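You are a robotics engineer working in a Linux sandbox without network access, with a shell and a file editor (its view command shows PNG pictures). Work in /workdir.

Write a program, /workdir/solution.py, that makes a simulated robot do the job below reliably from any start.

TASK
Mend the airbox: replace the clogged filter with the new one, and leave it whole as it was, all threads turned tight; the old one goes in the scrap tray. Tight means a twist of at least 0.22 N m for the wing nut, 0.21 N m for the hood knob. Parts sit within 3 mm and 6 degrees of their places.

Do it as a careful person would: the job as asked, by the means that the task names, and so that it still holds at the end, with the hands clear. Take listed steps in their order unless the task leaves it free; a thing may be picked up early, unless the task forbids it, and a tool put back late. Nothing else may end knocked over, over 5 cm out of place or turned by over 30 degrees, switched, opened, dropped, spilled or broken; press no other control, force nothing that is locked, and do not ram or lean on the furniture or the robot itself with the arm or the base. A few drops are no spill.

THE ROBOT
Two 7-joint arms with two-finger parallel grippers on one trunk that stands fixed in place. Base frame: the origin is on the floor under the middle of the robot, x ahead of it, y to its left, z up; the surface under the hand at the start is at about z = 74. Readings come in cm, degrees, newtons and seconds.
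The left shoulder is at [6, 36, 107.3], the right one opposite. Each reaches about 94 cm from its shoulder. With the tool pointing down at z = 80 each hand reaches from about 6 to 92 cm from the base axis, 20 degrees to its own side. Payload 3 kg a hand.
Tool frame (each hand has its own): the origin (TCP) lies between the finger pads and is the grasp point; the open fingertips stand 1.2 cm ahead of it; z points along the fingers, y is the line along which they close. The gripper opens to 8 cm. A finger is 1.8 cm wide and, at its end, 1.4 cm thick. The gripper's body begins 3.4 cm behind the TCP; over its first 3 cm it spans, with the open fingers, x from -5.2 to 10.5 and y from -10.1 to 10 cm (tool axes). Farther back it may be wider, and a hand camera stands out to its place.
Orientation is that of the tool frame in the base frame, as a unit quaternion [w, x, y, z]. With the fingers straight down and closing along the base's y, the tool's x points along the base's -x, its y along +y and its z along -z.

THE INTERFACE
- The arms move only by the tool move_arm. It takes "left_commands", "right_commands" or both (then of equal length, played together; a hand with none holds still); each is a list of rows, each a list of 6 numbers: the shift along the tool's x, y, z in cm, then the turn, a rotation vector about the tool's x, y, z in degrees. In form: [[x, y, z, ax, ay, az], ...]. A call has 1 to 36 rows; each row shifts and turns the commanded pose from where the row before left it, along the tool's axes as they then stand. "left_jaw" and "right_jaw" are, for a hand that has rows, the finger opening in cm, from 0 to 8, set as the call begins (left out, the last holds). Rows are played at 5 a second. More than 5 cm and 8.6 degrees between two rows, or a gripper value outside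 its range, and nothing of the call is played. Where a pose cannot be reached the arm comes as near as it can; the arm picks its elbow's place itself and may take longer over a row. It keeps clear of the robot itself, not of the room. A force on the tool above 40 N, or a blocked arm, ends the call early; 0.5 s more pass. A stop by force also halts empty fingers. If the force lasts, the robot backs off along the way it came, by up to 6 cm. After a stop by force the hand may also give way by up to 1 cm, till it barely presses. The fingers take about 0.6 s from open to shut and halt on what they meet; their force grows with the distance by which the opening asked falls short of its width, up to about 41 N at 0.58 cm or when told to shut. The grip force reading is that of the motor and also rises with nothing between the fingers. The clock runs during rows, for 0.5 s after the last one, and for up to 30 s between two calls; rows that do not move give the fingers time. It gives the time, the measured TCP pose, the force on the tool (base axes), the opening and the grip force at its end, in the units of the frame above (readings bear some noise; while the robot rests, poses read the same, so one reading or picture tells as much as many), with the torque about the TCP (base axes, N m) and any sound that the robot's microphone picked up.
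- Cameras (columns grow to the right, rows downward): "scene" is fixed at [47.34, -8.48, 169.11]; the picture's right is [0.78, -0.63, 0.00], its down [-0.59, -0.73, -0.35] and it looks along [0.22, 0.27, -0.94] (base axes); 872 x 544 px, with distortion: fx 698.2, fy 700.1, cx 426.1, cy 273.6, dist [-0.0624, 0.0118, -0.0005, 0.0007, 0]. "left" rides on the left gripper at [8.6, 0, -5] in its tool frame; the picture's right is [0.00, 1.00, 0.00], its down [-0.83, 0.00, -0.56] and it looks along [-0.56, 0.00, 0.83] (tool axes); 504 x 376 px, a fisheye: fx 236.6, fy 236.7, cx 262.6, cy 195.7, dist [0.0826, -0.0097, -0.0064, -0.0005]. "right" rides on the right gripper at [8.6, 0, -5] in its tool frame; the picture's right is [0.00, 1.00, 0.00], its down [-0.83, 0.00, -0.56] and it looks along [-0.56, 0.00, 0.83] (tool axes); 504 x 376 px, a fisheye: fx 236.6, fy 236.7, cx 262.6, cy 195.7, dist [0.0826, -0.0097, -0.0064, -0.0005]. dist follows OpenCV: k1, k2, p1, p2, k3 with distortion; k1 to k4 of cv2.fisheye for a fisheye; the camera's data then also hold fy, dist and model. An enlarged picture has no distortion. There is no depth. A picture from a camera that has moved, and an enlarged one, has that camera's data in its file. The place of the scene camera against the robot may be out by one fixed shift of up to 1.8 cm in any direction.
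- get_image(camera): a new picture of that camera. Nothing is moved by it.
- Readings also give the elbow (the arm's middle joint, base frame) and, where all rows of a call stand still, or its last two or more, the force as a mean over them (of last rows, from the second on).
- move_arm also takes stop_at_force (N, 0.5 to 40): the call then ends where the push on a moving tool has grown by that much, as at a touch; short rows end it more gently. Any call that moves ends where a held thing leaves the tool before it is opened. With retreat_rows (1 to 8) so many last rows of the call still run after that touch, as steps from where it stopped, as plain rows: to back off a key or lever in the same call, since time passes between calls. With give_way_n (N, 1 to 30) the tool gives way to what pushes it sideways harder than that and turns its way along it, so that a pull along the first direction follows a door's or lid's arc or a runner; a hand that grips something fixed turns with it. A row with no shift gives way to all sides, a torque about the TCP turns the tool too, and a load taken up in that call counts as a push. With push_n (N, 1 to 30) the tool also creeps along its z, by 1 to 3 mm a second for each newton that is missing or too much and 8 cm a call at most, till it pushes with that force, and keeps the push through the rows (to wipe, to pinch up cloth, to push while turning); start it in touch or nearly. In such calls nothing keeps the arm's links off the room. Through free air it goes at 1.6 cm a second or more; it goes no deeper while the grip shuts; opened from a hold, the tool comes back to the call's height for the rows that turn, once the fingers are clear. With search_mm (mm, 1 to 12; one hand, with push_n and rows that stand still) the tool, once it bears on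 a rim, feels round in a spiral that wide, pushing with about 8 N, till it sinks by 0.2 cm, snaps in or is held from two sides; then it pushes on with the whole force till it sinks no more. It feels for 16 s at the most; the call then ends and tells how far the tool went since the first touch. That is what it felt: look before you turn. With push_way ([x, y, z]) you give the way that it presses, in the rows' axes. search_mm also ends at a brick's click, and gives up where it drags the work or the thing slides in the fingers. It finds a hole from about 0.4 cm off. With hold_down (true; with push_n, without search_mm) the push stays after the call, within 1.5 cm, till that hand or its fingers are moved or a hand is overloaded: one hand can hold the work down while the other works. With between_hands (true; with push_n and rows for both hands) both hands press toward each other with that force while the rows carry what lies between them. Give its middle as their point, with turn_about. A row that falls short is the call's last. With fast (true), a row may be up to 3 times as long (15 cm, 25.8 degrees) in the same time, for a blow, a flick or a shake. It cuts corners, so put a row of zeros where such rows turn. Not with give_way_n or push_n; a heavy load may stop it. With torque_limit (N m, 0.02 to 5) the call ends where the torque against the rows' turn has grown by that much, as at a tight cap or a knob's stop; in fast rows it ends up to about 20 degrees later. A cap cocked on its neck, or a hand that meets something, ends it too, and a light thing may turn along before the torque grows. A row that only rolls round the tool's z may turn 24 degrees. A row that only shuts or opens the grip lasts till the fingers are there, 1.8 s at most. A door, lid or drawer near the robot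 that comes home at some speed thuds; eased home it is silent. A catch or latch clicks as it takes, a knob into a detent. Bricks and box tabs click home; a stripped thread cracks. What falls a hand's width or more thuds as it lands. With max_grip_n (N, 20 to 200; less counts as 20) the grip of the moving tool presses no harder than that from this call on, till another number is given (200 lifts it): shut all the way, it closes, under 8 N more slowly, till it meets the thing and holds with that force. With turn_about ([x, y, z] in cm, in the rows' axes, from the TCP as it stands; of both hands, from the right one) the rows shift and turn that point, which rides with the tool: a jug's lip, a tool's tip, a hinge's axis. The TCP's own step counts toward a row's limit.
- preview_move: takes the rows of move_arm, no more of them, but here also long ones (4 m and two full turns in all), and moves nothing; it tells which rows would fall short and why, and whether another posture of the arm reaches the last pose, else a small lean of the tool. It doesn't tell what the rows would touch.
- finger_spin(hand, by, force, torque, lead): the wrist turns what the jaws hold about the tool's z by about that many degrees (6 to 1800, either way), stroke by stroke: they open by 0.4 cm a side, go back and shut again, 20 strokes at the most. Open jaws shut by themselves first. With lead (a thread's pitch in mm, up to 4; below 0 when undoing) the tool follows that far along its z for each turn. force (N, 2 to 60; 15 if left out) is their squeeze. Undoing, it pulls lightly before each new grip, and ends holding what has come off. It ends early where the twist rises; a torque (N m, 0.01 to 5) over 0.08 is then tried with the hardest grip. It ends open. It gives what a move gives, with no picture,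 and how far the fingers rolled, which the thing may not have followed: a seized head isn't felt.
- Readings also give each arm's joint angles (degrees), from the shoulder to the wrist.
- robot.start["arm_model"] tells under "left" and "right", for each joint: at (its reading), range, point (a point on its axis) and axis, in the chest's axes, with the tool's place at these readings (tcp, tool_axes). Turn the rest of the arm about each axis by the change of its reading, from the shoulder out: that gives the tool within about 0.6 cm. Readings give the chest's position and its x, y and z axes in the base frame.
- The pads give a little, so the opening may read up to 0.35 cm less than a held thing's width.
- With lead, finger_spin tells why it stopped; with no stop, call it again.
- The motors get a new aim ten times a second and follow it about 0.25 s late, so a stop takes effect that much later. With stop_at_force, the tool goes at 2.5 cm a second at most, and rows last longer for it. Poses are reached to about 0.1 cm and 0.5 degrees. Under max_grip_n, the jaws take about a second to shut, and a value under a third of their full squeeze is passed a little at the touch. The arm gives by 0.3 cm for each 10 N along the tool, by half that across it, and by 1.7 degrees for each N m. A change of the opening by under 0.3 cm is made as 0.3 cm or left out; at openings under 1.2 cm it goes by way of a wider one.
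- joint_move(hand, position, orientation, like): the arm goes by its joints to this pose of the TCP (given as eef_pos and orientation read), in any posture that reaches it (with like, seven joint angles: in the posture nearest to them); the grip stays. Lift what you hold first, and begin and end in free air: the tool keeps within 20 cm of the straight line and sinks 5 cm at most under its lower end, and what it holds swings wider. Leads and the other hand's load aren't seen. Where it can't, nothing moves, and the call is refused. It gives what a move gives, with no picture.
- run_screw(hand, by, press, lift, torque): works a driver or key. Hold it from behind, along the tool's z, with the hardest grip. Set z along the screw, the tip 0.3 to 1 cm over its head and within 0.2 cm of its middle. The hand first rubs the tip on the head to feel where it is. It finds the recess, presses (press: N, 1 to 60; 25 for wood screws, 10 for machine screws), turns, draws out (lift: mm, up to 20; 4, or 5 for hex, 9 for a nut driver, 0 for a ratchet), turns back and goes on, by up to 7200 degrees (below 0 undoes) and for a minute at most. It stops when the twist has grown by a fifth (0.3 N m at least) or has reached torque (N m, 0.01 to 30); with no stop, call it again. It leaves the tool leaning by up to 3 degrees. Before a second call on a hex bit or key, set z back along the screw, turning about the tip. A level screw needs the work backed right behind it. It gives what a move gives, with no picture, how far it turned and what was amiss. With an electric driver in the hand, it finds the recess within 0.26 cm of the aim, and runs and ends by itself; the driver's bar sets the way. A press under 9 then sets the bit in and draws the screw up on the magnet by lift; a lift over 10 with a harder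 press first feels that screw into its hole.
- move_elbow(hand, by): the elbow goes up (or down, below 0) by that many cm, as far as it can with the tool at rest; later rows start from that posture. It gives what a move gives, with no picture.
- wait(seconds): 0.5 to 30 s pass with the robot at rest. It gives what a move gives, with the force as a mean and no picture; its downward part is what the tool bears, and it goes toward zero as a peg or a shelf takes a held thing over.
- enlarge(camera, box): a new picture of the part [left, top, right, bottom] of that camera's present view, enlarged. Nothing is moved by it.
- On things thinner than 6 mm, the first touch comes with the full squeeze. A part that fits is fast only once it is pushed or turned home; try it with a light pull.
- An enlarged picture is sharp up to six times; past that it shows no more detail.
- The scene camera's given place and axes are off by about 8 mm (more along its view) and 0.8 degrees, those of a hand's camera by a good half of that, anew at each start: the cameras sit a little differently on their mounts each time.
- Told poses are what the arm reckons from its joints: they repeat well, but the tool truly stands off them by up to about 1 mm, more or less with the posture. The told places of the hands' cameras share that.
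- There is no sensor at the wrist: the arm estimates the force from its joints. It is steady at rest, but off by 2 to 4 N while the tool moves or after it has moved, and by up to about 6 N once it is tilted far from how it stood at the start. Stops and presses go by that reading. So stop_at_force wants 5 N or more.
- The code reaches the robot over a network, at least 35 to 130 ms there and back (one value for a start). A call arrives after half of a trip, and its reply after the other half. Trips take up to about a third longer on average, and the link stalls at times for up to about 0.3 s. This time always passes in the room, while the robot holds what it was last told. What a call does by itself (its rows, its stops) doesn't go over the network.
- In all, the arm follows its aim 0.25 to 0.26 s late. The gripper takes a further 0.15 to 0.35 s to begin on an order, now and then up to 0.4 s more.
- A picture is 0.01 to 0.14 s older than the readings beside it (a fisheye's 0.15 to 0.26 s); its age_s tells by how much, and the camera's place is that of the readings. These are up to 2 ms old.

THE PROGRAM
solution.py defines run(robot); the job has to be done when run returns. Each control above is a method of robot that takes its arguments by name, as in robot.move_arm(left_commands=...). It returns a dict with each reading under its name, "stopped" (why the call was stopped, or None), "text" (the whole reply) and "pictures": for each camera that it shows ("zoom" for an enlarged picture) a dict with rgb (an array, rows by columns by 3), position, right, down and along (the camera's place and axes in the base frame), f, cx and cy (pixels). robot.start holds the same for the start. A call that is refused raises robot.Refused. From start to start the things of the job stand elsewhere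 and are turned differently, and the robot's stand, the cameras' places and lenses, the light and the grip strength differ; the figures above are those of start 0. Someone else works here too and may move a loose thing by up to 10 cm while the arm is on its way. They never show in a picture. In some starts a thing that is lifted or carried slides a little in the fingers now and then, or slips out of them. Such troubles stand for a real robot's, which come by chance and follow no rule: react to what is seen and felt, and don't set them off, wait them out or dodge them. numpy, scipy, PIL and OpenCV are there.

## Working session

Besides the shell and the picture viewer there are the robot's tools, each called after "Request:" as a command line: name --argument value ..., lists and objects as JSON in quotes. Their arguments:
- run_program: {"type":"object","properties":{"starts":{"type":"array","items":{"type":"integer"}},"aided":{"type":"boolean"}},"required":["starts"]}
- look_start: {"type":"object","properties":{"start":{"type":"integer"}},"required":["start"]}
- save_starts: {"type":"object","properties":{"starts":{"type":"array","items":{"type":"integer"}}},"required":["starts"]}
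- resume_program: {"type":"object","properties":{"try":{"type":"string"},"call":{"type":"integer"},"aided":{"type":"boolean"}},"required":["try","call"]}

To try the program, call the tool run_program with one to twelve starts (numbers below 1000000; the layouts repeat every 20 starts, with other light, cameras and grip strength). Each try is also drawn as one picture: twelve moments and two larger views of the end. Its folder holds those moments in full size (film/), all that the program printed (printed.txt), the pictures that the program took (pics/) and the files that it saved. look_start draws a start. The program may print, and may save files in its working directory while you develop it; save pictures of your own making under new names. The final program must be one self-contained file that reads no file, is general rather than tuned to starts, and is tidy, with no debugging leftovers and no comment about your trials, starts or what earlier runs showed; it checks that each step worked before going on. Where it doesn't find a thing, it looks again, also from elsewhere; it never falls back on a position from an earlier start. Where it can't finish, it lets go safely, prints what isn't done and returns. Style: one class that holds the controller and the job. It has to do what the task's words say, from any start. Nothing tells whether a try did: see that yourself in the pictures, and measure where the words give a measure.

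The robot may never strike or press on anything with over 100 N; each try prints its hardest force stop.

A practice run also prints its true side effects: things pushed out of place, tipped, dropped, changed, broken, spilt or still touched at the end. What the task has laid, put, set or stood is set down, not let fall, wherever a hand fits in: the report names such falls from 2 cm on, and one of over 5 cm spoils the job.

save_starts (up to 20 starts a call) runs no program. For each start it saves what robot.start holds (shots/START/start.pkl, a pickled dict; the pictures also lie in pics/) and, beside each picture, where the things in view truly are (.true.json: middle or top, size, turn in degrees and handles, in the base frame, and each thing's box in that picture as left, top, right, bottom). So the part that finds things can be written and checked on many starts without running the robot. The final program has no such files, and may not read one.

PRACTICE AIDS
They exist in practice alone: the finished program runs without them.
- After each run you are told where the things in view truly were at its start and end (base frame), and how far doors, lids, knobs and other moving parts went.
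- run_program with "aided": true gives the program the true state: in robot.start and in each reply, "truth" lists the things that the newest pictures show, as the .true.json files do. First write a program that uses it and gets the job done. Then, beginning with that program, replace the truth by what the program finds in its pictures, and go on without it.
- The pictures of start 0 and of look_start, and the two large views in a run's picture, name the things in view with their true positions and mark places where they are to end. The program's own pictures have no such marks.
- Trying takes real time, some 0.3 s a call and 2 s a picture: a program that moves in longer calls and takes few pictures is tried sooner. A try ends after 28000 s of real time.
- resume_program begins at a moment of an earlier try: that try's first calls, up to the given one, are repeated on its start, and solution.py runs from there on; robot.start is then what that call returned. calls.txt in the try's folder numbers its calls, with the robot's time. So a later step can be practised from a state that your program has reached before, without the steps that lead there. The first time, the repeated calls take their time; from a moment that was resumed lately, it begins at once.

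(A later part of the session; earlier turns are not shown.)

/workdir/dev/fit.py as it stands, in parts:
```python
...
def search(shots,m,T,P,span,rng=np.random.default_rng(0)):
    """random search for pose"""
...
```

View /tmp/m.png

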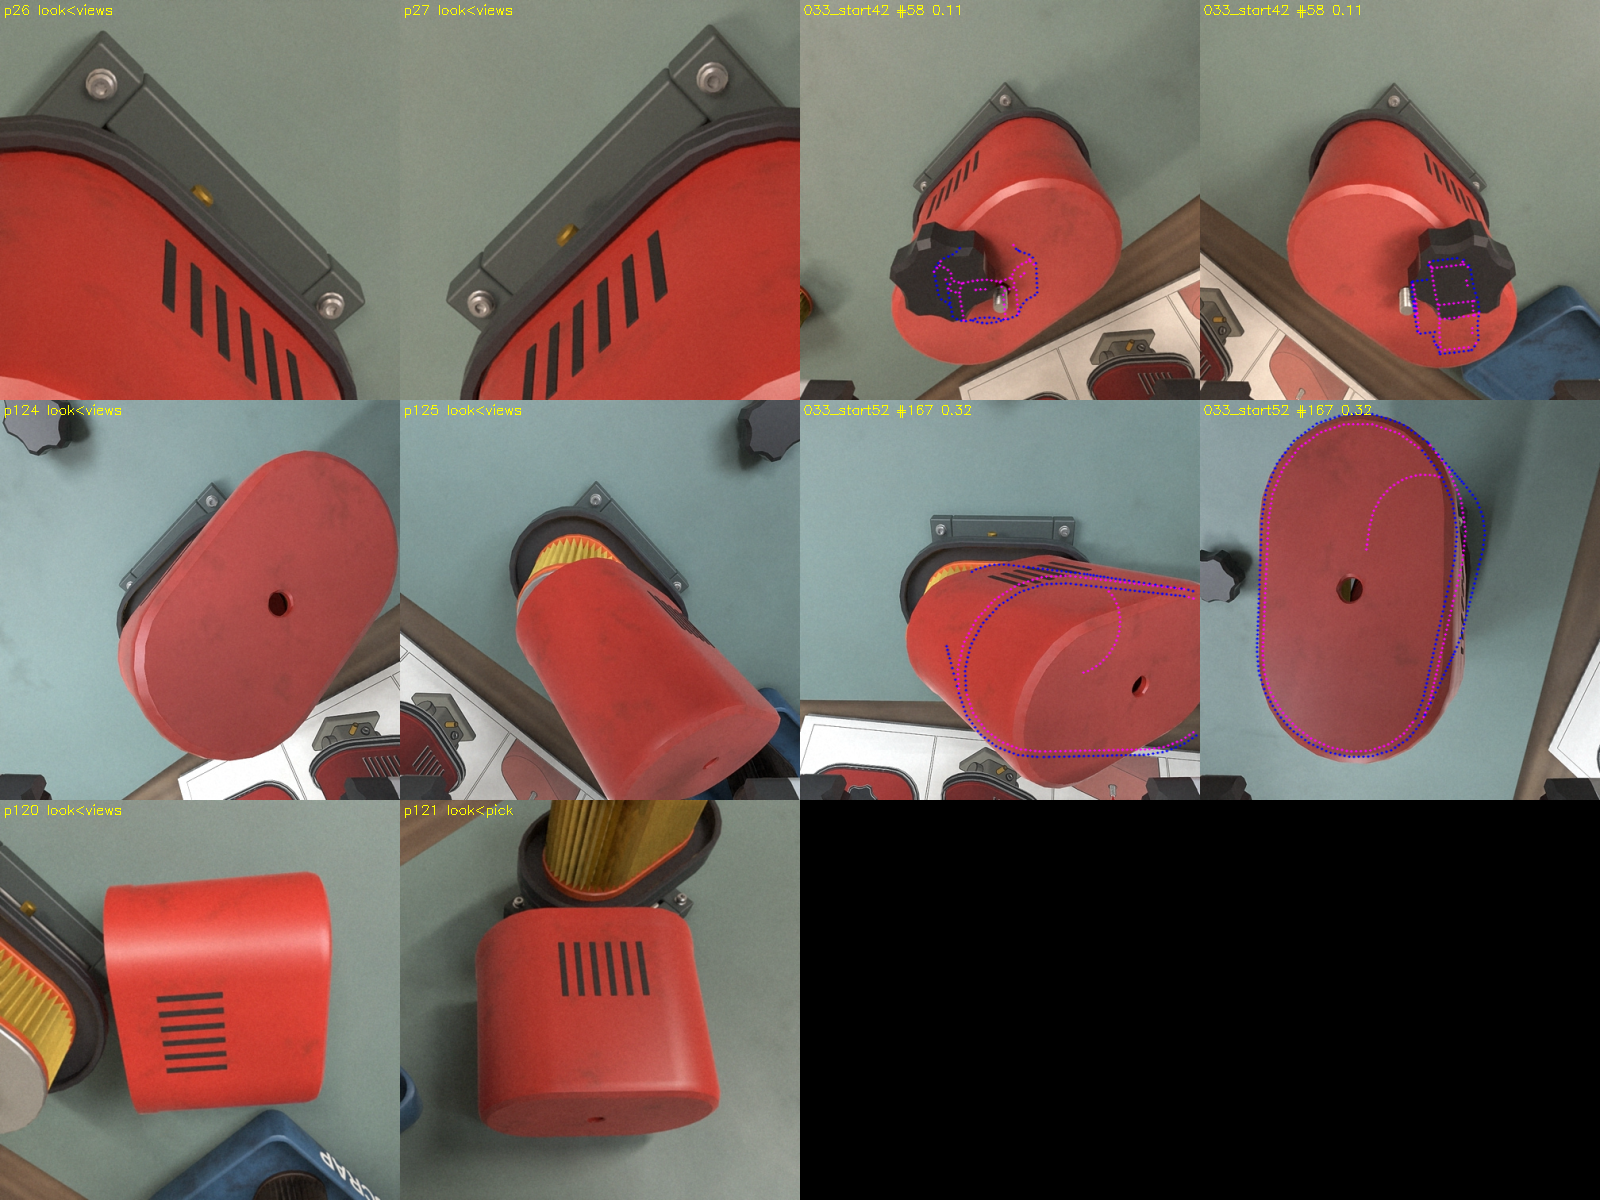

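```bash
cd /workdir; ls runs/033_start41/film; python3 - <<'EOF'
import cv2,glob
f=sorted(glob.glob('/workdir/runs/033_start41/film/*.png'))
a=cv2.imread(f[0]); b=cv2.imread('/workdir/runs/033_start41/pics/'+sorted(__import__('os').listdir('/workdir/runs/033_start41/pics'))[0]); print(a.shape)
ims=[a]
for p in glob.glob('/workdir/shots/1/pics/*left.png')[:1]:
    l=cv2.imread(p); ims.append(cv2.resize(l,(int(l.shape[1]*a.shape[0]/l.shape[0]),a.shape[0])))
cv2.imwrite('/tmp/m.png',cv2.hconcat(ims))
EOF
python3 - <<'EOF'
import re,glob,numpy as np
for d in sorted(glob.glob('/workdir/runs/03[03]_start*')):
    E={'left':[],'right':[]}
    for l in open(d+'/moves.txt'):
        w=l.split()
        if w[1]=='ELBOW': continue
        g=re.findall(r'\[([^\]]*)\]',l)
        E[w[1]].append([float(x) for x in g[-2].split()]+[float(x) for x in g[-3].split()])
    L,R=np.array(E['left']),np.array(E['right'])
    b=re.search(r'survey \[([^\]]*)\]',open(d+'/dev.txt').read())[1].split()
    print(d[-11:],[round(float(x)) for x in b[:2]],'left elbow y',L[:,1].min(),L[:,1].max(),'z',L[:,2].min(),'right',R[:,1].min(),R[:,1].max(),'z',R[:,2].min(),'j5',np.abs(np.r_[L,R][:,7]).max(),'j6',np.r_[L,R][:,8].min(),'j7',np.r_[L,R][:,9].min(),np.r_[L,R][:,9].max())
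EOF
```

```text
00_0s.png
01_34s.png
02_71s.png
03_132s.png
04_203s.png
05_287s.png
06_400s.png
07_556s.png
08_726s.png
09_899s.png
10_1051s.png
11_1209s.png
(400, 640, 3)
030_start21 [50, -10] left elbow y 25.0 33.0 z 135.0 right -39.0 -28.0 z 134.0 j5 40.0 j6 12.0 j7 -162.0 78.0
030_start22 [70, -5] left elbow y 23.0 38.0 z 120.0 right -48.0 -14.0 z 120.0 j5 37.0 j6 15.0 j7 -160.0 76.0
030_start25 [60, -10] left elbow y 16.0 48.0 z 125.0 right -47.0 -20.0 z 129.0 j5 58.0 j6 -7.0 j7 -158.0 78.0
030_start27 [50, -5] left elbow y 17.0 46.0 z 130.0 right -41.0 -23.0 z 133.0 j5 136.0 j6 -20.0 j7 -161.0 88.0
030_start28 [70, -10] left elbow y 20.0 38.0 z 119.0 right -46.0 -17.0 z 123.0 j5 36.0 j6 8.0 j7 -161.0 74.0
030_start29 [50, -5] left elbow y 17.0 48.0 z 131.0 right -43.0 -24.0 z 133.0 j5 36.0 j6 2.0 j7 -161.0 80.0
030_start32 [70, 5] left elbow y 16.0 47.0 z 120.0 right -43.0 -21.0 z 121.0 j5 37.0 j6 26.0 j7 -155.0 81.0
030_start33 [70, 0] left elbow y 20.0 43.0 z 119.0 right -46.0 -18.0 z 120.0 j5 41.0 j6 24.0 j7 -160.0 78.0
033_start41 [50, -10] left elbow y 14.0 46.0 z 129.0 right -39.0 -24.0 z 132.0 j5 127.0 j6 -11.0 j7 -162.0 119.0
033_start42 [70, -5] left elbow y 22.0 41.0 z 124.0 right -46.0 -20.0 z 123.0 j5 38.0 j6 36.0 j7 -157.0 78.0
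033_start43 [70, 5] left elbow y 18.0 45.0 z 120.0 right -42.0 -18.0 z 118.0 j5 110.0 j6 0.0 j7 -157.0 76.0
033_start44 [70, 5] left elbow y 20.0 46.0 z 118.0 right -34.0 -18.0 z 117.0 j5 30.0 j6 0.0 j7 -153.0 74.0
033_start45 [60, -10] left elbow y 16.0 46.0 z 124.0 right -42.0 -28.0 z 131.0 j5 33.0 j6 17.0 j7 -155.0 88.0
033_start46 [70, -10] left elbow y 20.0 36.0 z 119.0 right -46.0 -20.0 z 123.0 j5 38.0 j6 0.0 j7 -160.0 76.0
033_start47 [50, -5] left elbow y 16.0 52.0 z 129.0 right -41.0 -28.0 z 133.0 j5 164.0 j6 -33.0 j7 -190.0 106.0
033_start48 [70, -10] left elbow y 20.0 39.0 z 122.0 right -46.0 -14.0 z 117.0 j5 90.0 j6 8.0 j7 -157.0 115.0
033_start49 [50, -5] left elbow y 16.0 52.0 z 130.0 right -39.0 -23.0 z 132.0 j5 60.0 j6 11.0 j7 -161.0 85.0
033_start50 [60, 10] left elbow y 25.0 45.0 z 125.0 right -52.0 -22.0 z 124.0 j5 76.0 j6 -13.0 j7 -156.0 110.0
033_start51 [65, -5] left elbow y 18.0 45.0 z 122.0 right -52.0 -19.0 z 124.0 j5 90.0 j6 7.0 j7 -159.0 105.0
033_start52 [70, 5] left elbow y 17.0 46.0 z 118.0 right -44.0 -21.0 z 117.0 j5 38.0 j6 24.0 j7 -152.0 81.0
```

View /tmp/m.png

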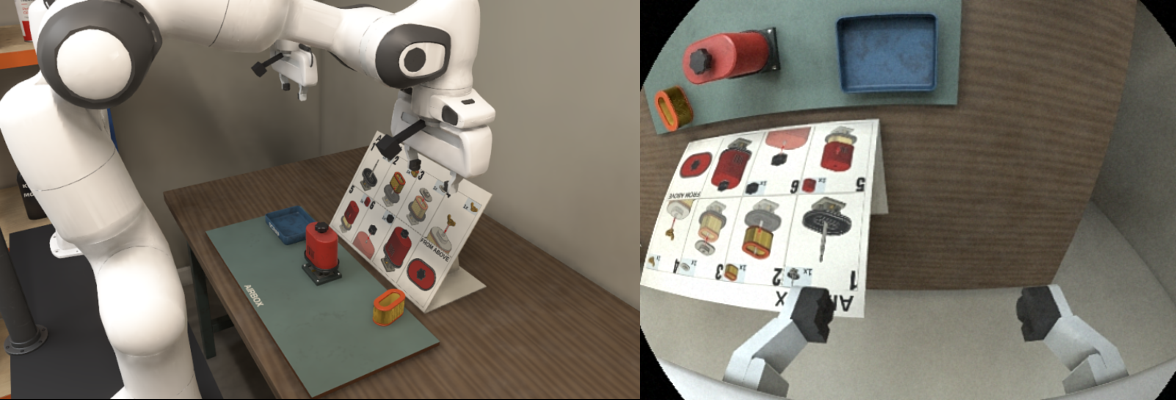

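```bash
cd /workdir; cat > dev/drops.py <<'EOF'
import re,glob,sys
for d in sorted(glob.glob('/workdir/runs/%s_start*'%sys.argv[1])):
    L=open(d+'/dev.txt').read().split('\n'); i=0
    idx=[i for i,l in enumerate(L) if 'slipped out' in l]
    for k,i in enumerate(idx):
        step=re.search(r'STEP (\d+)',L[i+1]); 
        if not step: continue
        drop=[l for l in L[max(0,i-4):i] if 'DROP' in l]
        out=[]; m=None; nf=0; end='..'
        for l in L[i+1:]:
            s=re.search(r'STEP (\d+)',l)
            if s and s[1]!=step[1]: end='OK'; break
            if 'slipped out' in l: end='slip'; break
            if 'END' in l: end='END'
            if 'recognise' in l: m=re.search(r'm (\S+)',l)[1]; nf+=1
            if 'found' in l and 'tray' not in l and '!!' not in l and len(out)<9:
                p=[round(float(x)) for x in re.search(r'\[([^\]]*)\]',l)[1].split()]; e=re.search(r'err \[([^\]]*)\].*tilt (\S+)',l)
                out.append('F%d(%s m%s %s)'%(nf,','.join(map(str,p)),m,e[2] if e else '')); nf=0
            if 'plan' in l and len(out)<9 and 'usual' not in l: out.append(l.split()[2][0]+l.split()[3][1:4])
            if 'HANDOVER' in l and len(out)<9: out.append('HO')
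            if '!!' in l and len(out)<9: out.append('!'+' '.join(l.split('!!')[1].split()[1:4]))
        dd=re.search(r'DROP (.*) (\w+) \S+ \[([^\]]*)\]',drop[0]) if drop else None
        print(d[-2:],end,(dd[1][-6:],dd[2][0],[round(float(x)) for x in dd[3].split()]) if dd else 'REAL'+L[i].split('!!')[1][4:14],' '.join(out[:-1] if end=='OK' and len(out)>1 else out))
EOF
python3 dev/drops.py 033 | tr -d "'" | cut -c1-210
```

```text
41 slip (ng nut, l, [0, 0, 13]) F2(0,0,10 m0.79 0/0)
41 OK REAL wing nut  !left arm did F2(0,0,10 m0.83 0/0)
41 OK (filter, l, [5, -20, 6]) F2(6,-20,0 m0.90 0/0) !new filter is F5(4,-27,0 m0.89 0/0)
41 OK ( plate, l, [-12, 20, 3]) F2(-12,19,0 m0.68 0/0)
41 END (ng nut, t, [-8, 7, 14]) F3(-5,-2,1 m0.80 90/90) r3.7 HO
42 END (d knob, t, [-3, 0, 14]) !hood knob was !hood knob was !hood knob was !hood knob was !hood knob was !hood knob was !hood knob was !hood knob was
43 OK (d knob, t, [-3, 0, 14]) F9(-7,0,0 m0.92 0/180)
43 OK (hood, t, [-4, 6, 14]) F3(-14,16,8 m0.66 179/180) p5.7 HO
43 slip (ng nut, l, [0, 0, 12]) F2(0,0,11 m0.83 0/0)
43 OK REAL wing nut  F2(0,0,11 m0.79 0/0)
43 OK ( plate, t, [-7, 11, 14]) F2(-7,11,0 m0.82 0/0)
43 OK (filter, l, [0, 0, 9]) F4(0,0,4 m0.82 0/0)
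43 OK (ng nut, t, [0, 0, 14]) F2(0,0,10 m0.82 0/0)
43 slip REAL hood knob F2(-12,0,0 m0.93 0/180) p3.1 !hood knob is F15(-16,-5,0 m0.93 0/180) p3.1 F2(-12,3,0 m0.93 0/180) p3.1 F2(-11,3,0 m0.89 0/180) p3.1
43 END REAL hood knob F2(-12,3,0 m0.93 0/180) p3.1 F2(-11,3,0 m0.91 0/180) p3.1
44 OK (hood, t, [-2, -3, 14]) F22(-13,-6,0 m0.42 0/180)
44 OK (ng nut, t, [-9, 10, 14]) F2(-9,10,0 m0.86 0/0)
44 OK (filter, l, [0, 0, 8]) F4(0,0,4 m0.81 0/0)
44 END (filter, t, [1, -1, 14]) F3(17,-5,1 m0.82 90/90) !hand can take F1(17,-5,1 m0.84 90/90) !hand can take F1(17,-5,1 m0.88 90/90) !hand can take F1(17,-5,1 m0.84 90/90) !hand can take F1(17,-5,1 m0.82 90/90
45 OK (d knob, t, [-9, 0, 14]) F2(-9,0,0 m0.83 0/0)
45 OK (hood, t, [-11, -20, 14]) F2(-11,-20,0 m0.89 0/0)
45 END (ng nut, t, [-2, 2, 14]) F2(-2,2,0 m0.42 0/132) !hand can take F3(-5,7,1 m0.82 133/132) r2.3 HO
46 OK (d knob, t, [-2, 0, 14]) F23(-2,0,12 m0.84 0/0)
46 OK (ng nut, t, [-7, -4, 14]) F2(-7,-4,0 m0.83 0/0)
46 OK (filter, t, [0, 0, 14]) F2(0,0,4 m0.86 0/0)
46 END (ng nut, l, [-7, -4, 1]) F2(-7,-4,0 m0.82 0/0) r1.5 HO
47 OK (d knob, t, [-8, 0, 14]) F2(-8,0,0 m0.92 0/0)
47 OK (hood, t, [-3, -5, 14]) F5(-15,-19,0 m0.47 0/180)
47 slip (ng nut, l, [0, 0, 14]) F2(0,0,10 m0.77 0/0)
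47 OK REAL wing nut  F2(0,0,10 m0.83 0/0)
47 OK ( plate, t, [-5, 9, 14]) F2(-5,9,0 m0.78 0/0)
47 END (filter, l, [4, -26, 11]) !right arm did !right arm did !right arm did !right arm did !right arm did !right arm did !right arm did !right arm did !right arm did
48 OK (hood, t, [-5, 8, 14]) F2(-5,8,0 m0.86 0/0)
48 OK (filter, l, [0, 0, 7]) F4(0,0,4 m0.82 0/0)
48 OK (filter, t, [-3, -11, 14]) F2(-3,-11,0 m0.83 0/0)
48 END (hood, t, [-4, 3, 14]) F3(-12,12,3 m0.69 86/90) p0.5 !fingers did not F1(-11,11,3 m0.65 91/90) p0.5 !fingers did not F1(-10,11,3 m0.58 90/90) p0.5 !fingers did not
49 OK (hood, t, [-8, 13, 14]) F2(-8,13,0 m0.88 0/0)
49 END (ng nut, t, [-2, -2, 14]) F3(-13,4,1 m0.60 89/90) r2.2 HO
50 OK (d knob, t, [-1, 0, 14]) F1(-1,0,12 m0.52 3/15)
50 OK (hood, l, [0, 0, 7]) F2(0,0,4 m0.88 0/0)
50 OK (ng nut, t, [-5, 4, 14]) F2(-5,4,0 m0.83 0/0)
50 OK ( plate, t, [-3, 3, 14]) F11(-12,9,0 m0.70 0/0)
50 END (filter, t, [1, 8, 14]) F5(3,8,2 m0.75 90/90) p4.6 HO F3(-11,23,2 m0.77 90/90) p4.6 HO
51 OK (hood, t, [-5, 9, 14]) F3(-12,5,3 m0.85 90/90) p0.5 HO
51 slip (ng nut, l, [0, 0, 14]) F2(0,0,10 m0.78 0/0)
51 OK REAL wing nut  F2(0,0,10 m0.76 0/0)
51 OK (filter, l, [0, 0, 8]) F3(0,0,5 m0.74 6/6)
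51 OK (filter, t, [0, -2, 14]) F1(0,1,5 m0.84 6/6)
51 OK (d knob, t, [-1, 0, 14]) F38(-1,0,12 m0.61 25/15) !hand touched something F1(-1,0,12 m0.72 21/16) F36(1,-1,12 m0.76 15/15)
52 OK ( plate, l, [0, 0, 13]) F2(0,0,8 m0.81 0/0)
52 OK REAL old filte F4(0,0,4 m0.88 0/0)
52 slip REAL new filte F2(-4,-21,0 m0.89 0/0)
52 OK (filter, t, [-2, -13, 14]) F2(-2,-13,0 m0.87 0/0)
52 OK ( plate, t, [-3, -4, 14]) F10(-12,-7,0 m0.76 9/9) p3.9 F2(0,-18,0 m0.79 0/0)
52 END (hood, t, [-1, 1, 14]) !hood was not !hood was not !hood was not !hood was not !hood was not !hood was not !hood was not !hood was not !hood was not
```

```bash
cd /workdir; ls; ls dev src; wc -l src/*.py; cat dev/mk.sh; cat src/a_geometry.py
```

```text
__pycache__
dev
pics
runs
shots
solution.py
src
start0
dev:
ba.py
calib.py
drops.py
e1.py
e10.py
e11.py
e12.py
e13.py
e14.py
e15.py
e16.py
e2.py
e3.py
e4.py
e5.py
e6.py
e7.py
e8.py
e9.py
ed.py
ev.py
fit.py
h1.py
lg.py
lib0.py
lib1.py
mc.py
mk.sh
mont.py
old
pl.py
shapefit.py
shapes.py
show.py
v.py
vis.py
x1.py
x2.py

src:
a_geometry.py
b_vision.py
c_job.py
d_dev.py
  213 src/a_geometry.py
  232 src/b_vision.py
  911 src/c_job.py
  107 src/d_dev.py
 1463 total
#!/bin/bash
# mk.sh final | dev [python lines appended]
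cd /workdir
cat src/a_geometry.py src/b_vision.py src/c_job.py > solution.py
if [ "$1" != final ]; then cat src/d_dev.py >> solution.py; shift; for l in "$@"; do echo "$l" >> solution.py; done; fi
python3 -m py_compile solution.py && wc -l solution.py
"""Replace the clogged filter of an airbox.

Each thing is a small polygon model whose outline is fitted to enlarged pictures of the hand cameras. Every step
begins by looking where its part is, and is repeated until the part is seen where it belongs.

Lengths are in cm and angles in degrees. A pose is a 4 x 4 matrix; the origin of a thing is the middle of its foot.
An aim is (x, y, z, yaw, lean, roll) of a tool: with all angles zero it points down with its camera toward the
robot, and a lean above zero raises the camera. InterruptedError ends one attempt at a step, RuntimeError the job.
"""
import functools
import itertools
from types import SimpleNamespace

import cv2
import numpy as np
from numpy.linalg import inv, norm
from scipy.optimize import least_squares
from scipy.spatial import ConvexHull
from scipy.spatial.transform import Rotation


# Poses

def frame(position=(0, 0, 0), yaw=0, pitch=0, roll=0):
    pose = np.eye(4)
    pose[:3, :3] = Rotation.from_euler('ZYX', [yaw, pitch, roll], degrees=True).as_matrix()
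    pose[:3, 3] = position
    return pose


def nudge(change):
    """The pose for a shift and a rotation vector."""
    pose = np.eye(4)
    pose[:3, :3] = Rotation.from_rotvec(change[3:], degrees=True).as_matrix()
    pose[:3, 3] = change[:3]
    return pose


def offset(start, end):
    """The shift and rotation vector from one pose to another, in the axes of the first."""
    step = inv(start) @ end
    return np.r_[step[:3, 3], Rotation.from_matrix(step[:3, :3]).as_rotvec(degrees=True)]


def changed(pose, pivot, change):
    """A pose, shifted and turned in the axes of a pivot."""
    return pivot @ nudge(change) @ inv(pivot) @ pose


def apply(pose, points):
    return points @ pose[:3, :3].T + pose[:3, 3]


def wrap(angle, period=360):
    return (angle + period / 2) % period - period / 2


def yaw_of(pose):
    return np.degrees(np.arctan2(pose[1, 0], pose[0, 0]))


def tilt_of(pose):
    return np.degrees(np.arccos(np.clip(pose[2, 2], -1, 1)))


def tool_pose(aim):
    return frame(aim[:3], *aim[3:]) @ frame(pitch=180)


def aim_of(pose, near_yaw):
    x, y, z = pose[2, :3]
    return np.r_[pose[:3, 3], near_yaw + wrap(yaw_of(pose) + 180 - near_yaw),
                 np.degrees([np.arctan2(x, np.hypot(y, z)), np.arctan2(y, -z)])]


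def at_height(aim, height):
    return np.r_[aim[:2], height, aim[3:]]


def drawn_back(aim, distance):
    return np.r_[aim[:3] - distance * tool_pose(aim)[:3, 2], aim[3:]]


# Shapes, each made of lofts: closed stacks of rings with equally many corners

def oval(half, profile, steps=12, wide=0):
    """Rings of arcs whose centres lie at x = +-half and y = +-wide, one for each (radius, z)."""
    turn = np.linspace(-np.pi / 2, np.pi / 2, steps + 1)
    side = np.repeat([1, -1], steps + 1)
    cos, sin = side * np.tile(np.cos(turn), 2), side * np.tile(np.sin(turn), 2)
    return np.array([np.c_[(r > 0) * half * side + r * cos, (r > 0) * wide * np.sign(sin) + r * sin, z + 0 * cos]
                     for r, z in profile])


def star(lobe, count, profile):
    """Rings that repeat the (angle, radius) corners of one lobe, one for each (scale, z)."""
    turn = np.radians([angle + 360 * k / count for k in range(count) for angle, _ in lobe])
    ring = np.c_[np.cos(turn), np.sin(turn)] * np.array([[radius] for _, radius in lobe] * count)
    return np.array([np.c_[scale * ring, np.full(len(ring), z)] for scale, z in profile])


def slab(corners, half):
    """A polygon of (y, z) corners, drawn out to x = +-half."""
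    corners = np.array(corners, float)
    middle = corners.mean(0)
    return np.array([np.insert(middle + scale * (corners - middle), 0, x, axis=1)
                     for scale, x in ((0, half), (1, half), (1, -half), (0, -half))])


def make_shape(*lofts):
    """Faces, edges (each with the normals on its two sides) and surface points of some lofts."""
    quads, normals, areas, edges, sides = [], [], [], [], []
    for ring in lofts:
        beside, above = np.roll(ring, -1, 1), np.roll(ring, -1, 0)
        quad = np.stack([ring, beside, np.roll(beside, -1, 0), above], 2)
        normal = np.cross(quad[:, :, 2] - quad[:, :, 0], quad[:, :, 3] - quad[:, :, 1])
        if np.sum(normal * ring) < 0:
            quad, normal = quad[:, :, ::-1], -normal
        area = norm(normal, axis=2)
        real = area > 1e-7
        normal = normal / np.maximum(area, 1e-9)[..., None]
        filled = np.where(real[..., None], normal, np.roll(normal, -1, 1))
        quads.append(quad[real])
        normals.append(normal[real])
        areas.append(area[real])
        edges += [np.stack([ring, end], 2).reshape(-1, 2, 3) for end in (beside, above)]
        sides += [np.stack([n, np.roll(n, 1, axis)], 2).reshape(-1, 2, 3) for axis, n in enumerate((normal, filled))]
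    quads, normals, areas, edges, sides = map(np.concatenate, (quads, normals, areas, edges, sides))
    bend = (sides[:, 0] * sides[:, 1]).sum(1)
    keep = (norm(sides, axis=2).min(1) > 0.5) & (norm(edges[:, 1] - edges[:, 0], axis=1) > 1e-6) & (bend < 0.9999)
    points = np.vstack([edges[keep, 0] * (1 - k) + edges[keep, 1] * k for k in np.linspace(0, 1, 15)])
    hull = points[ConvexHull(points).vertices]
    centre = np.average(quads.mean(1), axis=0, weights=areas)
    return SimpleNamespace(quads=quads, normals=normals, edges=edges[keep], sides=sides[keep], sharp=bend[keep] < 0.8,
                           points=points[np.unique(np.round(points / 0.25), axis=0, return_index=True)[1]],
                           hull=hull, centre=centre, radius=norm(hull - centre, axis=1).max())


def resting_poses(shape):
    """The different ways in which a shape can lie on the plane z = 0, with its centre over the origin."""
    hull, poses = ConvexHull(shape.hull), []
    for corners, plane in zip(shape.hull[hull.simplices], hull.equations):
        down, height = plane[:3], -plane[:3] @ shape.centre - plane[3]
        shares = np.linalg.lstsq(corners.T - shape.centre[:, None], down, rcond=None)[0]
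        pose = np.eye(4)
        pose[:3, :3] = Rotation.align_vectors([0, 0, -1], down)[0].as_matrix()
        pose[:3, 3] = [0, 0, height] - pose[:3, :3] @ shape.centre
        if shares.min() > -1e-6:
            poses.append((height, pose))
    distinct = []
    for _, pose in sorted(poses, key=lambda entry: entry[0]):
        if all(abs(tilt_of(pose) - tilt_of(other)) > 15 for other in distinct):
            distinct.append(pose)
    return distinct


def lowest(shape, pose):
    return apply(pose, shape.hull)[:, 2].min()


def highest(shape, pose):
    return apply(pose, shape.hull)[:, 2].max()


WING = slab([(0.6, 0.02), (1.666, 0.72), (1.666, 1.38), (1.035, 1.38), (0.6, 0.62)], 0.183)
NUT = make_shape(oval(0, [(0.745, 0), (0.745, 0.76), (0.43, 0.76), (0.43, 0)]), WING, WING * [-1, -1, 1])
KNOB = make_shape(star([(-7.5, 1.6), (7.5, 1.6), (22, 1.35), (30, 1.33), (38, 1.35)], 6,
                       [(0, 0.58), (1, 0.58), (1, 1.58), (0.877, 1.79), (0, 1.79)]),
                  oval(0, [(0.87, 0), (0.87, 0.59), (0.25, 0.59), (0.25, 0)]))
HOOD = make_shape(np.r_[oval(2.01, [(2.91, 0), (2.76, 7.7), (2.51, 7.9)]), oval(0, [(0.37, 7.9), (0.37, 7.52)]),
                        oval(2.01, [(2.55, 7.52), (2.7, 0)])])
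PLATE = make_shape(np.r_[oval(1.9, [(1.0, 0), (1.0, 0.48), (2.08, 0.48), (2.08, 0.67)]),
                         oval(0.99, [(0.99, 0.67), (0.99, 1.6)]), oval(0, [(0.46, 1.6), (0.46, 0)])])
FILTER = make_shape(oval(1.9, [(2.19, 0), (2.19, 0.35), (2.16, 0.35), (2.16, 4.25), (2.19, 4.25), (2.19, 4.6),
                               (1.11, 4.6), (1.11, 0)]))
BASE = make_shape(oval(2.0, [(0, 3.97), (3.3, 3.97), (3.3, 4.65), (3.11, 4.65), (3.0, 4.2), (0, 4.2)]),
                  oval(1.93, [(1.0, 4.2), (0.98, 4.5), (0.77, 4.5), (0.77, 4.2)]),
                  oval(0, [(0, 4.2), (0.38, 4.2), (0.38, 10.79), (0.235, 10.79), (0.235, 13), (0, 13)], 8))
NEST = make_shape(oval(4.1, [(0, 0), (0.1, 0), (0.1, 1), (0, 1)], 2, 3.4),
                  oval(1, [(0, 1), (2, 1), (2, 3.9), (0, 3.9)]))
TRAY = make_shape(oval(6.03, [(0, 0), (0.89, 0), (0.95, 2.73), (0.72, 2.73), (0.56, 0.4), (0, 0.4)], 9, 4.52))
FINGER = make_shape(slab([(0, 1.2), (1.4, 1.2), (1.6, -0.9), (3.2, -3.4), (1.4, -3.4), (0, -0.9)], 0.9))


@functools.lru_cache(64)
def hand_boxes(opening):
    """Middles and half sizes of boxes round the fingers, palm, camera and wrist, in the tool's axes."""
    side = opening / 2 + 0.7
    boxes = np.array([[(0, side, -1.1), (0.9, 0.7, 2.3)], [(0, -side, -1.1), (0.9, 0.7, 2.3)],
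                      [(0, 0, -4.2), (2.3, 10.2, 0.8)], [(0, 0, -7.5), (3.2, 10.2, 2.5)],
                      [(6.8, 0, -6.4), (3.8, 2.2, 2.5)], [(0, 0, -16.4), (5.2, 5.2, 10)]])
    return boxes[:, 0], boxes[:, 1]


@functools.lru_cache(64)
def hand_points(opening, count=2):
    """A grid of points in each of the hand's boxes; by default, their corners."""
    middles, halves = hand_boxes(opening)
    grid = np.array(list(itertools.product(np.linspace(-1, 1, count), repeat=3)))
    return (middles + halves * grid[:, None]).reshape(-1, 3)


def hand_gaps(tool, opening, points):
    """How far each of the hand's boxes stays from the nearest of some points."""
    middles, halves = hand_boxes(opening)
    local = tool[:3, :3].T @ (points - tool[:3, 3]).T
    return (np.abs(local - middles[..., None]) - halves[..., None]).max(1).min(1)


def ground(x, y):
    """The height of the board, or of the table round it, in the board's axes."""
    return np.where((np.abs(x + 4.5) < 15) & (np.abs(y) < 32), 0, -1.4)
```

```bash
cd /workdir; cat src/b_vision.py
```

```text
# Pictures. A body is a (shape, pose) pair; a shot is a picture with its camera's pose and its edges.

def camera_pose(picture):
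    left, _, right = np.linalg.svd(np.array([picture['right'], picture['down'], picture['along']]).T)
    pose = frame(picture['position'])
    pose[:3, :3] = left @ right
    return pose


def project(picture, camera, points):
    local = (points - camera[:3, 3]) @ camera[:3, :3]
    if picture.get('model') == 'fisheye':
        across = np.hypot(local[..., 0], local[..., 1]) + 1e-9
        angle = np.arctan2(across, local[..., 2])
        scale = angle * np.polyval([*picture['dist'][::-1], 1], angle ** 2) / across
    else:
        scale = 1 / np.maximum(local[..., 2], 1e-3)
    focal = [picture['f'], picture.get('fy', picture['f'])]
    return local[..., :2] * scale[..., None] * focal + [picture['cx'], picture['cy']]


def point_seen(picture, pixel, height):
    """Where the ray through a pixel of a whole picture meets a level plane."""
    lens = np.array([[picture['f'], 0, picture['cx']], [0, picture['fy'], picture['cy']], [0, 0, 1]])
    undistort = cv2.fisheye.undistortPoints if picture['model'] == 'fisheye' else cv2.undistortPoints
    camera = camera_pose(picture)
    ray = camera[:3, :3] @ np.r_[undistort(np.array([[pixel]], float), lens, np.array(picture['dist'])).ravel(), 1]
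    return camera[:3, 3] + ray * (height - camera[2, 3]) / ray[2]


def red_patches(picture):
    """The middles of the red patches in a picture, first those most surrounded by the green of the board."""
    red, green, blue = np.log(cv2.GaussianBlur(picture['rgb'].astype(np.float32), (0, 0), 1.5) + 12).transpose(2, 0, 1)
    count, labels, stats, middles = cv2.connectedComponentsWithStats(np.uint8((red - green > 0.5)
                                                                              & (blue - green > -0.3)))
    ranked = []
    for label in range(1, count):
        if stats[label, cv2.CC_STAT_AREA] >= 150:
            ring = (cv2.dilate(np.uint8(labels == label), np.ones((41, 41))) > 0) & (labels != label)
            ranked.append((np.mean((red - green)[ring] < -0.04), label))
    return [middles[label] for _, label in sorted(ranked, reverse=True)]


def colour_spots(picture, camera, grid, bodies, thing):
    """Places of a level grid where something of a thing's colour and size stands out, apart from known bodies."""
    rgb, cell = picture['rgb'], norm(grid[0, 1] - grid[0, 0])
    free = np.uint8(rgb.max(2) > 3)
    for shape, pose in bodies:
        corners = np.clip(project(picture, camera, apply(pose, shape.hull)), -2000, 2000)
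        cv2.fillConvexPoly(free, cv2.convexHull(corners.astype(np.int32)), 0)
    pixels = project(picture, camera, grid).astype(np.float32)
    plan = cv2.remap(rgb, pixels, None, cv2.INTER_LINEAR)
    seen = cv2.remap(cv2.erode(free, np.ones((5, 5))), pixels, None, cv2.INTER_NEAREST) > 0
    if not seen.any():
        return []
    plan[~seen] = np.median(plan[seen], axis=0)
    size = thing.shape.radius / cell
    ground = cv2.medianBlur(plan, 2 * int(min(2.5 * size, 70)) + 1)
    answer = cv2.GaussianBlur(seen * (np.log((plan + 20.0) / (ground + 20.0)) @ thing.colour), (0, 0), 0.35 * size)
    spots = []
    while len(spots) < 3 and answer.max() > 0.06:
        row, column = np.unravel_index(answer.argmax(), answer.shape)
        spots.append(grid[row, column])
        cv2.circle(answer, (int(column), int(row)), int(1.3 * size), 0, -1)
    return spots


def make_shot(picture, camera, screens):
    """Screens are bodies that hide things in this picture alone."""
    image = cv2.GaussianBlur(np.log(picture['rgb'].astype(np.float32) + 25), (0, 0), 1.1)
    grey = image.mean(2, keepdims=True)
    image = np.dstack([grey, 1.5 * (image - grey)])
    dx, dy = cv2.Sobel(image, -1, 1, 0) / 8, cv2.Sobel(image, -1, 0, 1) / 8
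    xx, xy, yy = (dx * dx).sum(2), (dx * dy).sum(2), (dy * dy).sum(2)
    angle, strength = np.arctan2(2 * xy, xx - yy) / 2, 1e4 * np.sqrt(np.hypot(2 * xy, xx - yy))
    lines = cv2.Canny(np.int16(strength * np.cos(angle)), np.int16(strength * np.sin(angle)), 70, 140, L2gradient=True)
    distances = [cv2.distanceTransform(np.uint8((lines == 0) | (np.cos(2 * angle - k * np.pi / 6) < 0.8)),
                                       cv2.DIST_L2, 3) for k in range(12)]
    return SimpleNamespace(picture=picture, camera=camera, screens=screens, tensor=np.dstack([xx, xy, yy]),
                           distances=np.array(distances), size=np.array(xx.shape[::-1]))


def hidden(eye, points, bodies):
    """Which of the points lie behind a face of one of the bodies."""
    covered = np.zeros(len(points), bool)
    for shape, pose in bodies:
        start = apply(inv(pose), eye)
        rays, quads = apply(inv(pose), points) - start, shape.quads - start
        depth = (quads[:, 0] * shape.normals).sum(1)
        front = depth < 0
        walls = np.cross(np.roll(quads[front], -1, 1), quads[front]).reshape(-1, 3)
        through = ((rays @ walls.T).reshape(len(rays), front.sum(), 4) > -1e-9).all(2)
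        rays = rays * (1 - 0.06 / norm(rays, axis=1, keepdims=True))
        covered |= (through & (rays @ shape.normals[front].T < depth[front])).any(1)
    return covered


def outline(shot, shape, pose, others, gap):
    """Points, `gap` pixels apart, on the edges of a shape that a shot should show; rims count more than creases."""
    eye = shot.camera[:3, 3]
    front = ((apply(inv(pose), eye) - shape.edges[:, :1]) * shape.sides).sum(2) > 0
    rim = front[:, 0] != front[:, 1]
    shown = rim | front.all(1) & shape.sharp
    edges, rim = apply(pose, shape.edges[shown]), rim[shown]
    run = np.diff(project(shot.picture, shot.camera, edges), axis=1)[:, 0]
    lengths = np.minimum(norm(run, axis=1), 800) + 1e-9
    along = np.arange(gap / 2, lengths.sum(), gap)
    index = np.searchsorted(np.cumsum(lengths), along)
    share = ((np.cumsum(lengths)[index] - along) / lengths[index])[:, None]
    points = edges[index, 0] * share + edges[index, 1] * (1 - share)
    pixels = project(shot.picture, shot.camera, points)
    normals = run[index, ::-1] * [1, -1] / (norm(run[index], axis=1, keepdims=True) + 1e-9)
    seen = (pixels > 3).all(1) & (pixels < shot.size - 4).all(1)
    seen[seen] = ~hidden(eye, points[seen], [(shape, pose), *others, *shot.screens])
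    return SimpleNamespace(points=points[seen], pixels=pixels[seen], normals=normals[seen],
                           weights=np.where(rim[index][seen], 1, 0.4),
                           grain=max(1, shot.picture['f'] / norm(apply(pose, shape.centre) - eye) / 50))


def best_change(shots, shape, guess, pivot, others, changes):
    """Of many changes of a pose, the one that brings its outline nearest to like edges, and how near (0 to 1)."""
    turns = Rotation.from_rotvec(changes[:, 3:], degrees=True).as_matrix()
    merit = np.zeros(len(changes))
    for shot in shots:
        line = outline(shot, shape, changed(guess, pivot, changes[0]), others, 10)
        if len(line.points) < 6:
            continue
        points = apply(inv(pivot @ nudge(changes[0])), line.points) @ turns.transpose(0, 2, 1) + changes[:, None, :3]
        pixels = project(shot.picture, inv(pivot) @ shot.camera, points)
        blur = 2 + 0.12 * np.median(norm(pixels - pixels[0], axis=2))
        columns, rows = np.clip(np.round(pixels).astype(int), 0, shot.size - 1).transpose(2, 0, 1)
        way = np.round(np.arctan2(line.normals[:, 1], line.normals[:, 0]) * 12 / np.pi).astype(int) % 12
        merit += 1 / (1 + (shot.distances[way, rows, columns] / blur) ** 2) @ line.weights / line.weights.sum()
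    return merit.max() / len(shots), changes[merit.argmax()]


def edge_misses(shot, line, blur):
    """How far the picture's edge lies from each outline point, the weight of that, and how well all match."""
    if np.sum(line.weights == 1) < 6:
        return np.zeros(len(line.points)), np.zeros(len(line.points)), 0
    blur = blur * line.grain
    steps = np.arange(-int(3 * blur) - 2, int(3 * blur) + 3)
    probes = np.float32(line.pixels[:, None] + steps[:, None] * line.normals[:, None])
    xx, xy, yy = cv2.remap(shot.tensor, probes, None, cv2.INTER_LINEAR).transpose(2, 0, 1)
    nx, ny = line.normals.T[..., None]
    across = xx * nx * nx + 2 * xy * nx * ny + yy * ny * ny
    strength = np.sqrt(np.maximum(across - 4 * (xx + yy - across), 0))
    before, middle, after = strength[:, :-2], strength[:, 1:-1], strength[:, 2:]
    place = steps[1:-1] + np.clip((after - before) / np.maximum(4 * middle - 2 * before - 2 * after, 1e-9), -0.5, 0.5)
    pull = (middle > before) * (middle >= after) * middle ** 2 / (middle ** 2 + 0.012 ** 2)
    pull = pull * np.exp(-0.5 * (place / blur) ** 2)
    total = pull.sum(1)
    return ((pull * place).sum(1) / (total + 1e-9), line.weights * total / (total + 0.25) / (12 * blur ** 2),
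            pull.max(1)[line.weights == 1].mean())


def edge_slopes(shot, line, pivot):
    """How each outline point moves across its edge as the shape shifts and turns in the axes of a pivot."""
    moved = [project(shot.picture, shot.camera, apply(changed(np.eye(4), pivot, 1e-3 * unit), line.points))
             for unit in np.eye(6)]
    return 1e3 * ((np.array(moved) - line.pixels) * line.normals).sum(2).T


def polish(shots, shape, guess, pivot, others, spread, change):
    """Least squares fit of an outline, from a change that is nearly right; gives the match (0 to 1) and the pose."""
    for blur in (5, 3.5, 2.5, 2, 1.5, 1.5):
        stiffness, matches = np.diag(1 / np.square(spread)), []
        push = -stiffness @ change
        for shot in shots:
            line = outline(shot, shape, changed(guess, pivot, change), others, 6)
            slopes = edge_slopes(shot, line, frame(change[:3] @ pivot[:3, :3].T) @ pivot)
            misses, weights, match = edge_misses(shot, line, blur)
            stiffness += slopes.T @ (slopes * weights[:, None])
            push += slopes.T @ (misses * weights)
            matches.append(match)
        change = change + np.linalg.solve(stiffness, push)
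    return np.mean(matches), changed(guess, pivot, change)


def fit(shots, shape, guesses, spread, others, pivot=None):
    """The best match of a shape near any of the guessed poses, and its pose.

    Spread is the likely error of a guess as shift and turn: in the base's axes about the shape's centre, or in
    those of a given pivot.
    """
    chance, span = np.random.default_rng(0), 2.5 * np.array(spread)
    trials = [SimpleNamespace(guess=guess, pivot=frame(apply(guess, shape.centre)) if pivot is None else pivot,
                              change=np.zeros(6)) for guess in guesses]
    for scale, count, keep in ((1, 2000, 12), (0.3, 600, 6), (0.1, 400, 3)):
        for trial in trials:
            steps = np.r_[np.zeros((1, 6)), scale * span * chance.uniform(-1, 1, (count, 6))]
            trial.merit, trial.change = best_change(shots, shape, trial.guess, trial.pivot, others,
                                                    np.clip(trial.change + steps, -span, span))
        trials = sorted(trials, key=lambda trial: -trial.merit)[:keep]
    return max((polish(shots, shape, trial.guess, trial.pivot, others, spread, trial.change) for trial in trials),
               key=lambda result: result[0])


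def hood_screens(pose):
    """What hides parts of the hood on the closed airbox."""
    return [(KNOB, pose @ frame((0, 0, 7.9))), (BASE, pose @ frame((0, 0, -4.2)))]


def calibrate(shots, guess, height_spread):
    """How a camera sits off its told place, and the hood's pose, from shots of the closed airbox from all sides."""
    spread = np.array([0.4, 0.4, 0.4, 0.45, 0.45, 0.45, 2, 2, height_spread, 0.3, 0.3, 5])
    pivot = frame(apply(guess, HOOD.centre))
    seen = [fit([shot], HOOD, [guess], (1, 1, 0.7, 0.5, 0.5, 2), []) for shot in shots]

    def misses(change):
        points = apply(changed(guess, pivot, change[6:]), HOOD.hull[::2])
        return np.concatenate([change / spread] + [
            (project(shot.picture, shot.camera @ nudge(change[:6]), points)
             - project(shot.picture, shot.camera, apply(pose, HOOD.hull[::2]))).ravel() * match / 6
            for shot, (match, pose) in zip(shots, seen)])

    change = least_squares(misses, np.zeros(12), loss='soft_l1').x
    for blur in (4, 3, 2, 1.5, 1.5):
        stiffness, matches, pose = np.diag(1 / spread ** 2), [], changed(guess, pivot, change[6:])
        push = -stiffness @ change
        for told in shots:
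            shot = SimpleNamespace(**{**vars(told), 'camera': told.camera @ nudge(change[:6])})
            line = outline(shot, HOOD, pose, hood_screens(pose), 6)
            slopes = np.c_[-edge_slopes(shot, line, shot.camera), edge_slopes(shot, line, pivot)]
            errors, weights, match = edge_misses(shot, line, blur)
            stiffness += slopes.T @ (slopes * weights[:, None])
            push += slopes.T @ (errors * weights)
            matches.append(match)
        change = change + np.linalg.solve(stiffness, push)
    return np.mean(matches), nudge(change[:6]), changed(guess, pivot, change[6:])
```

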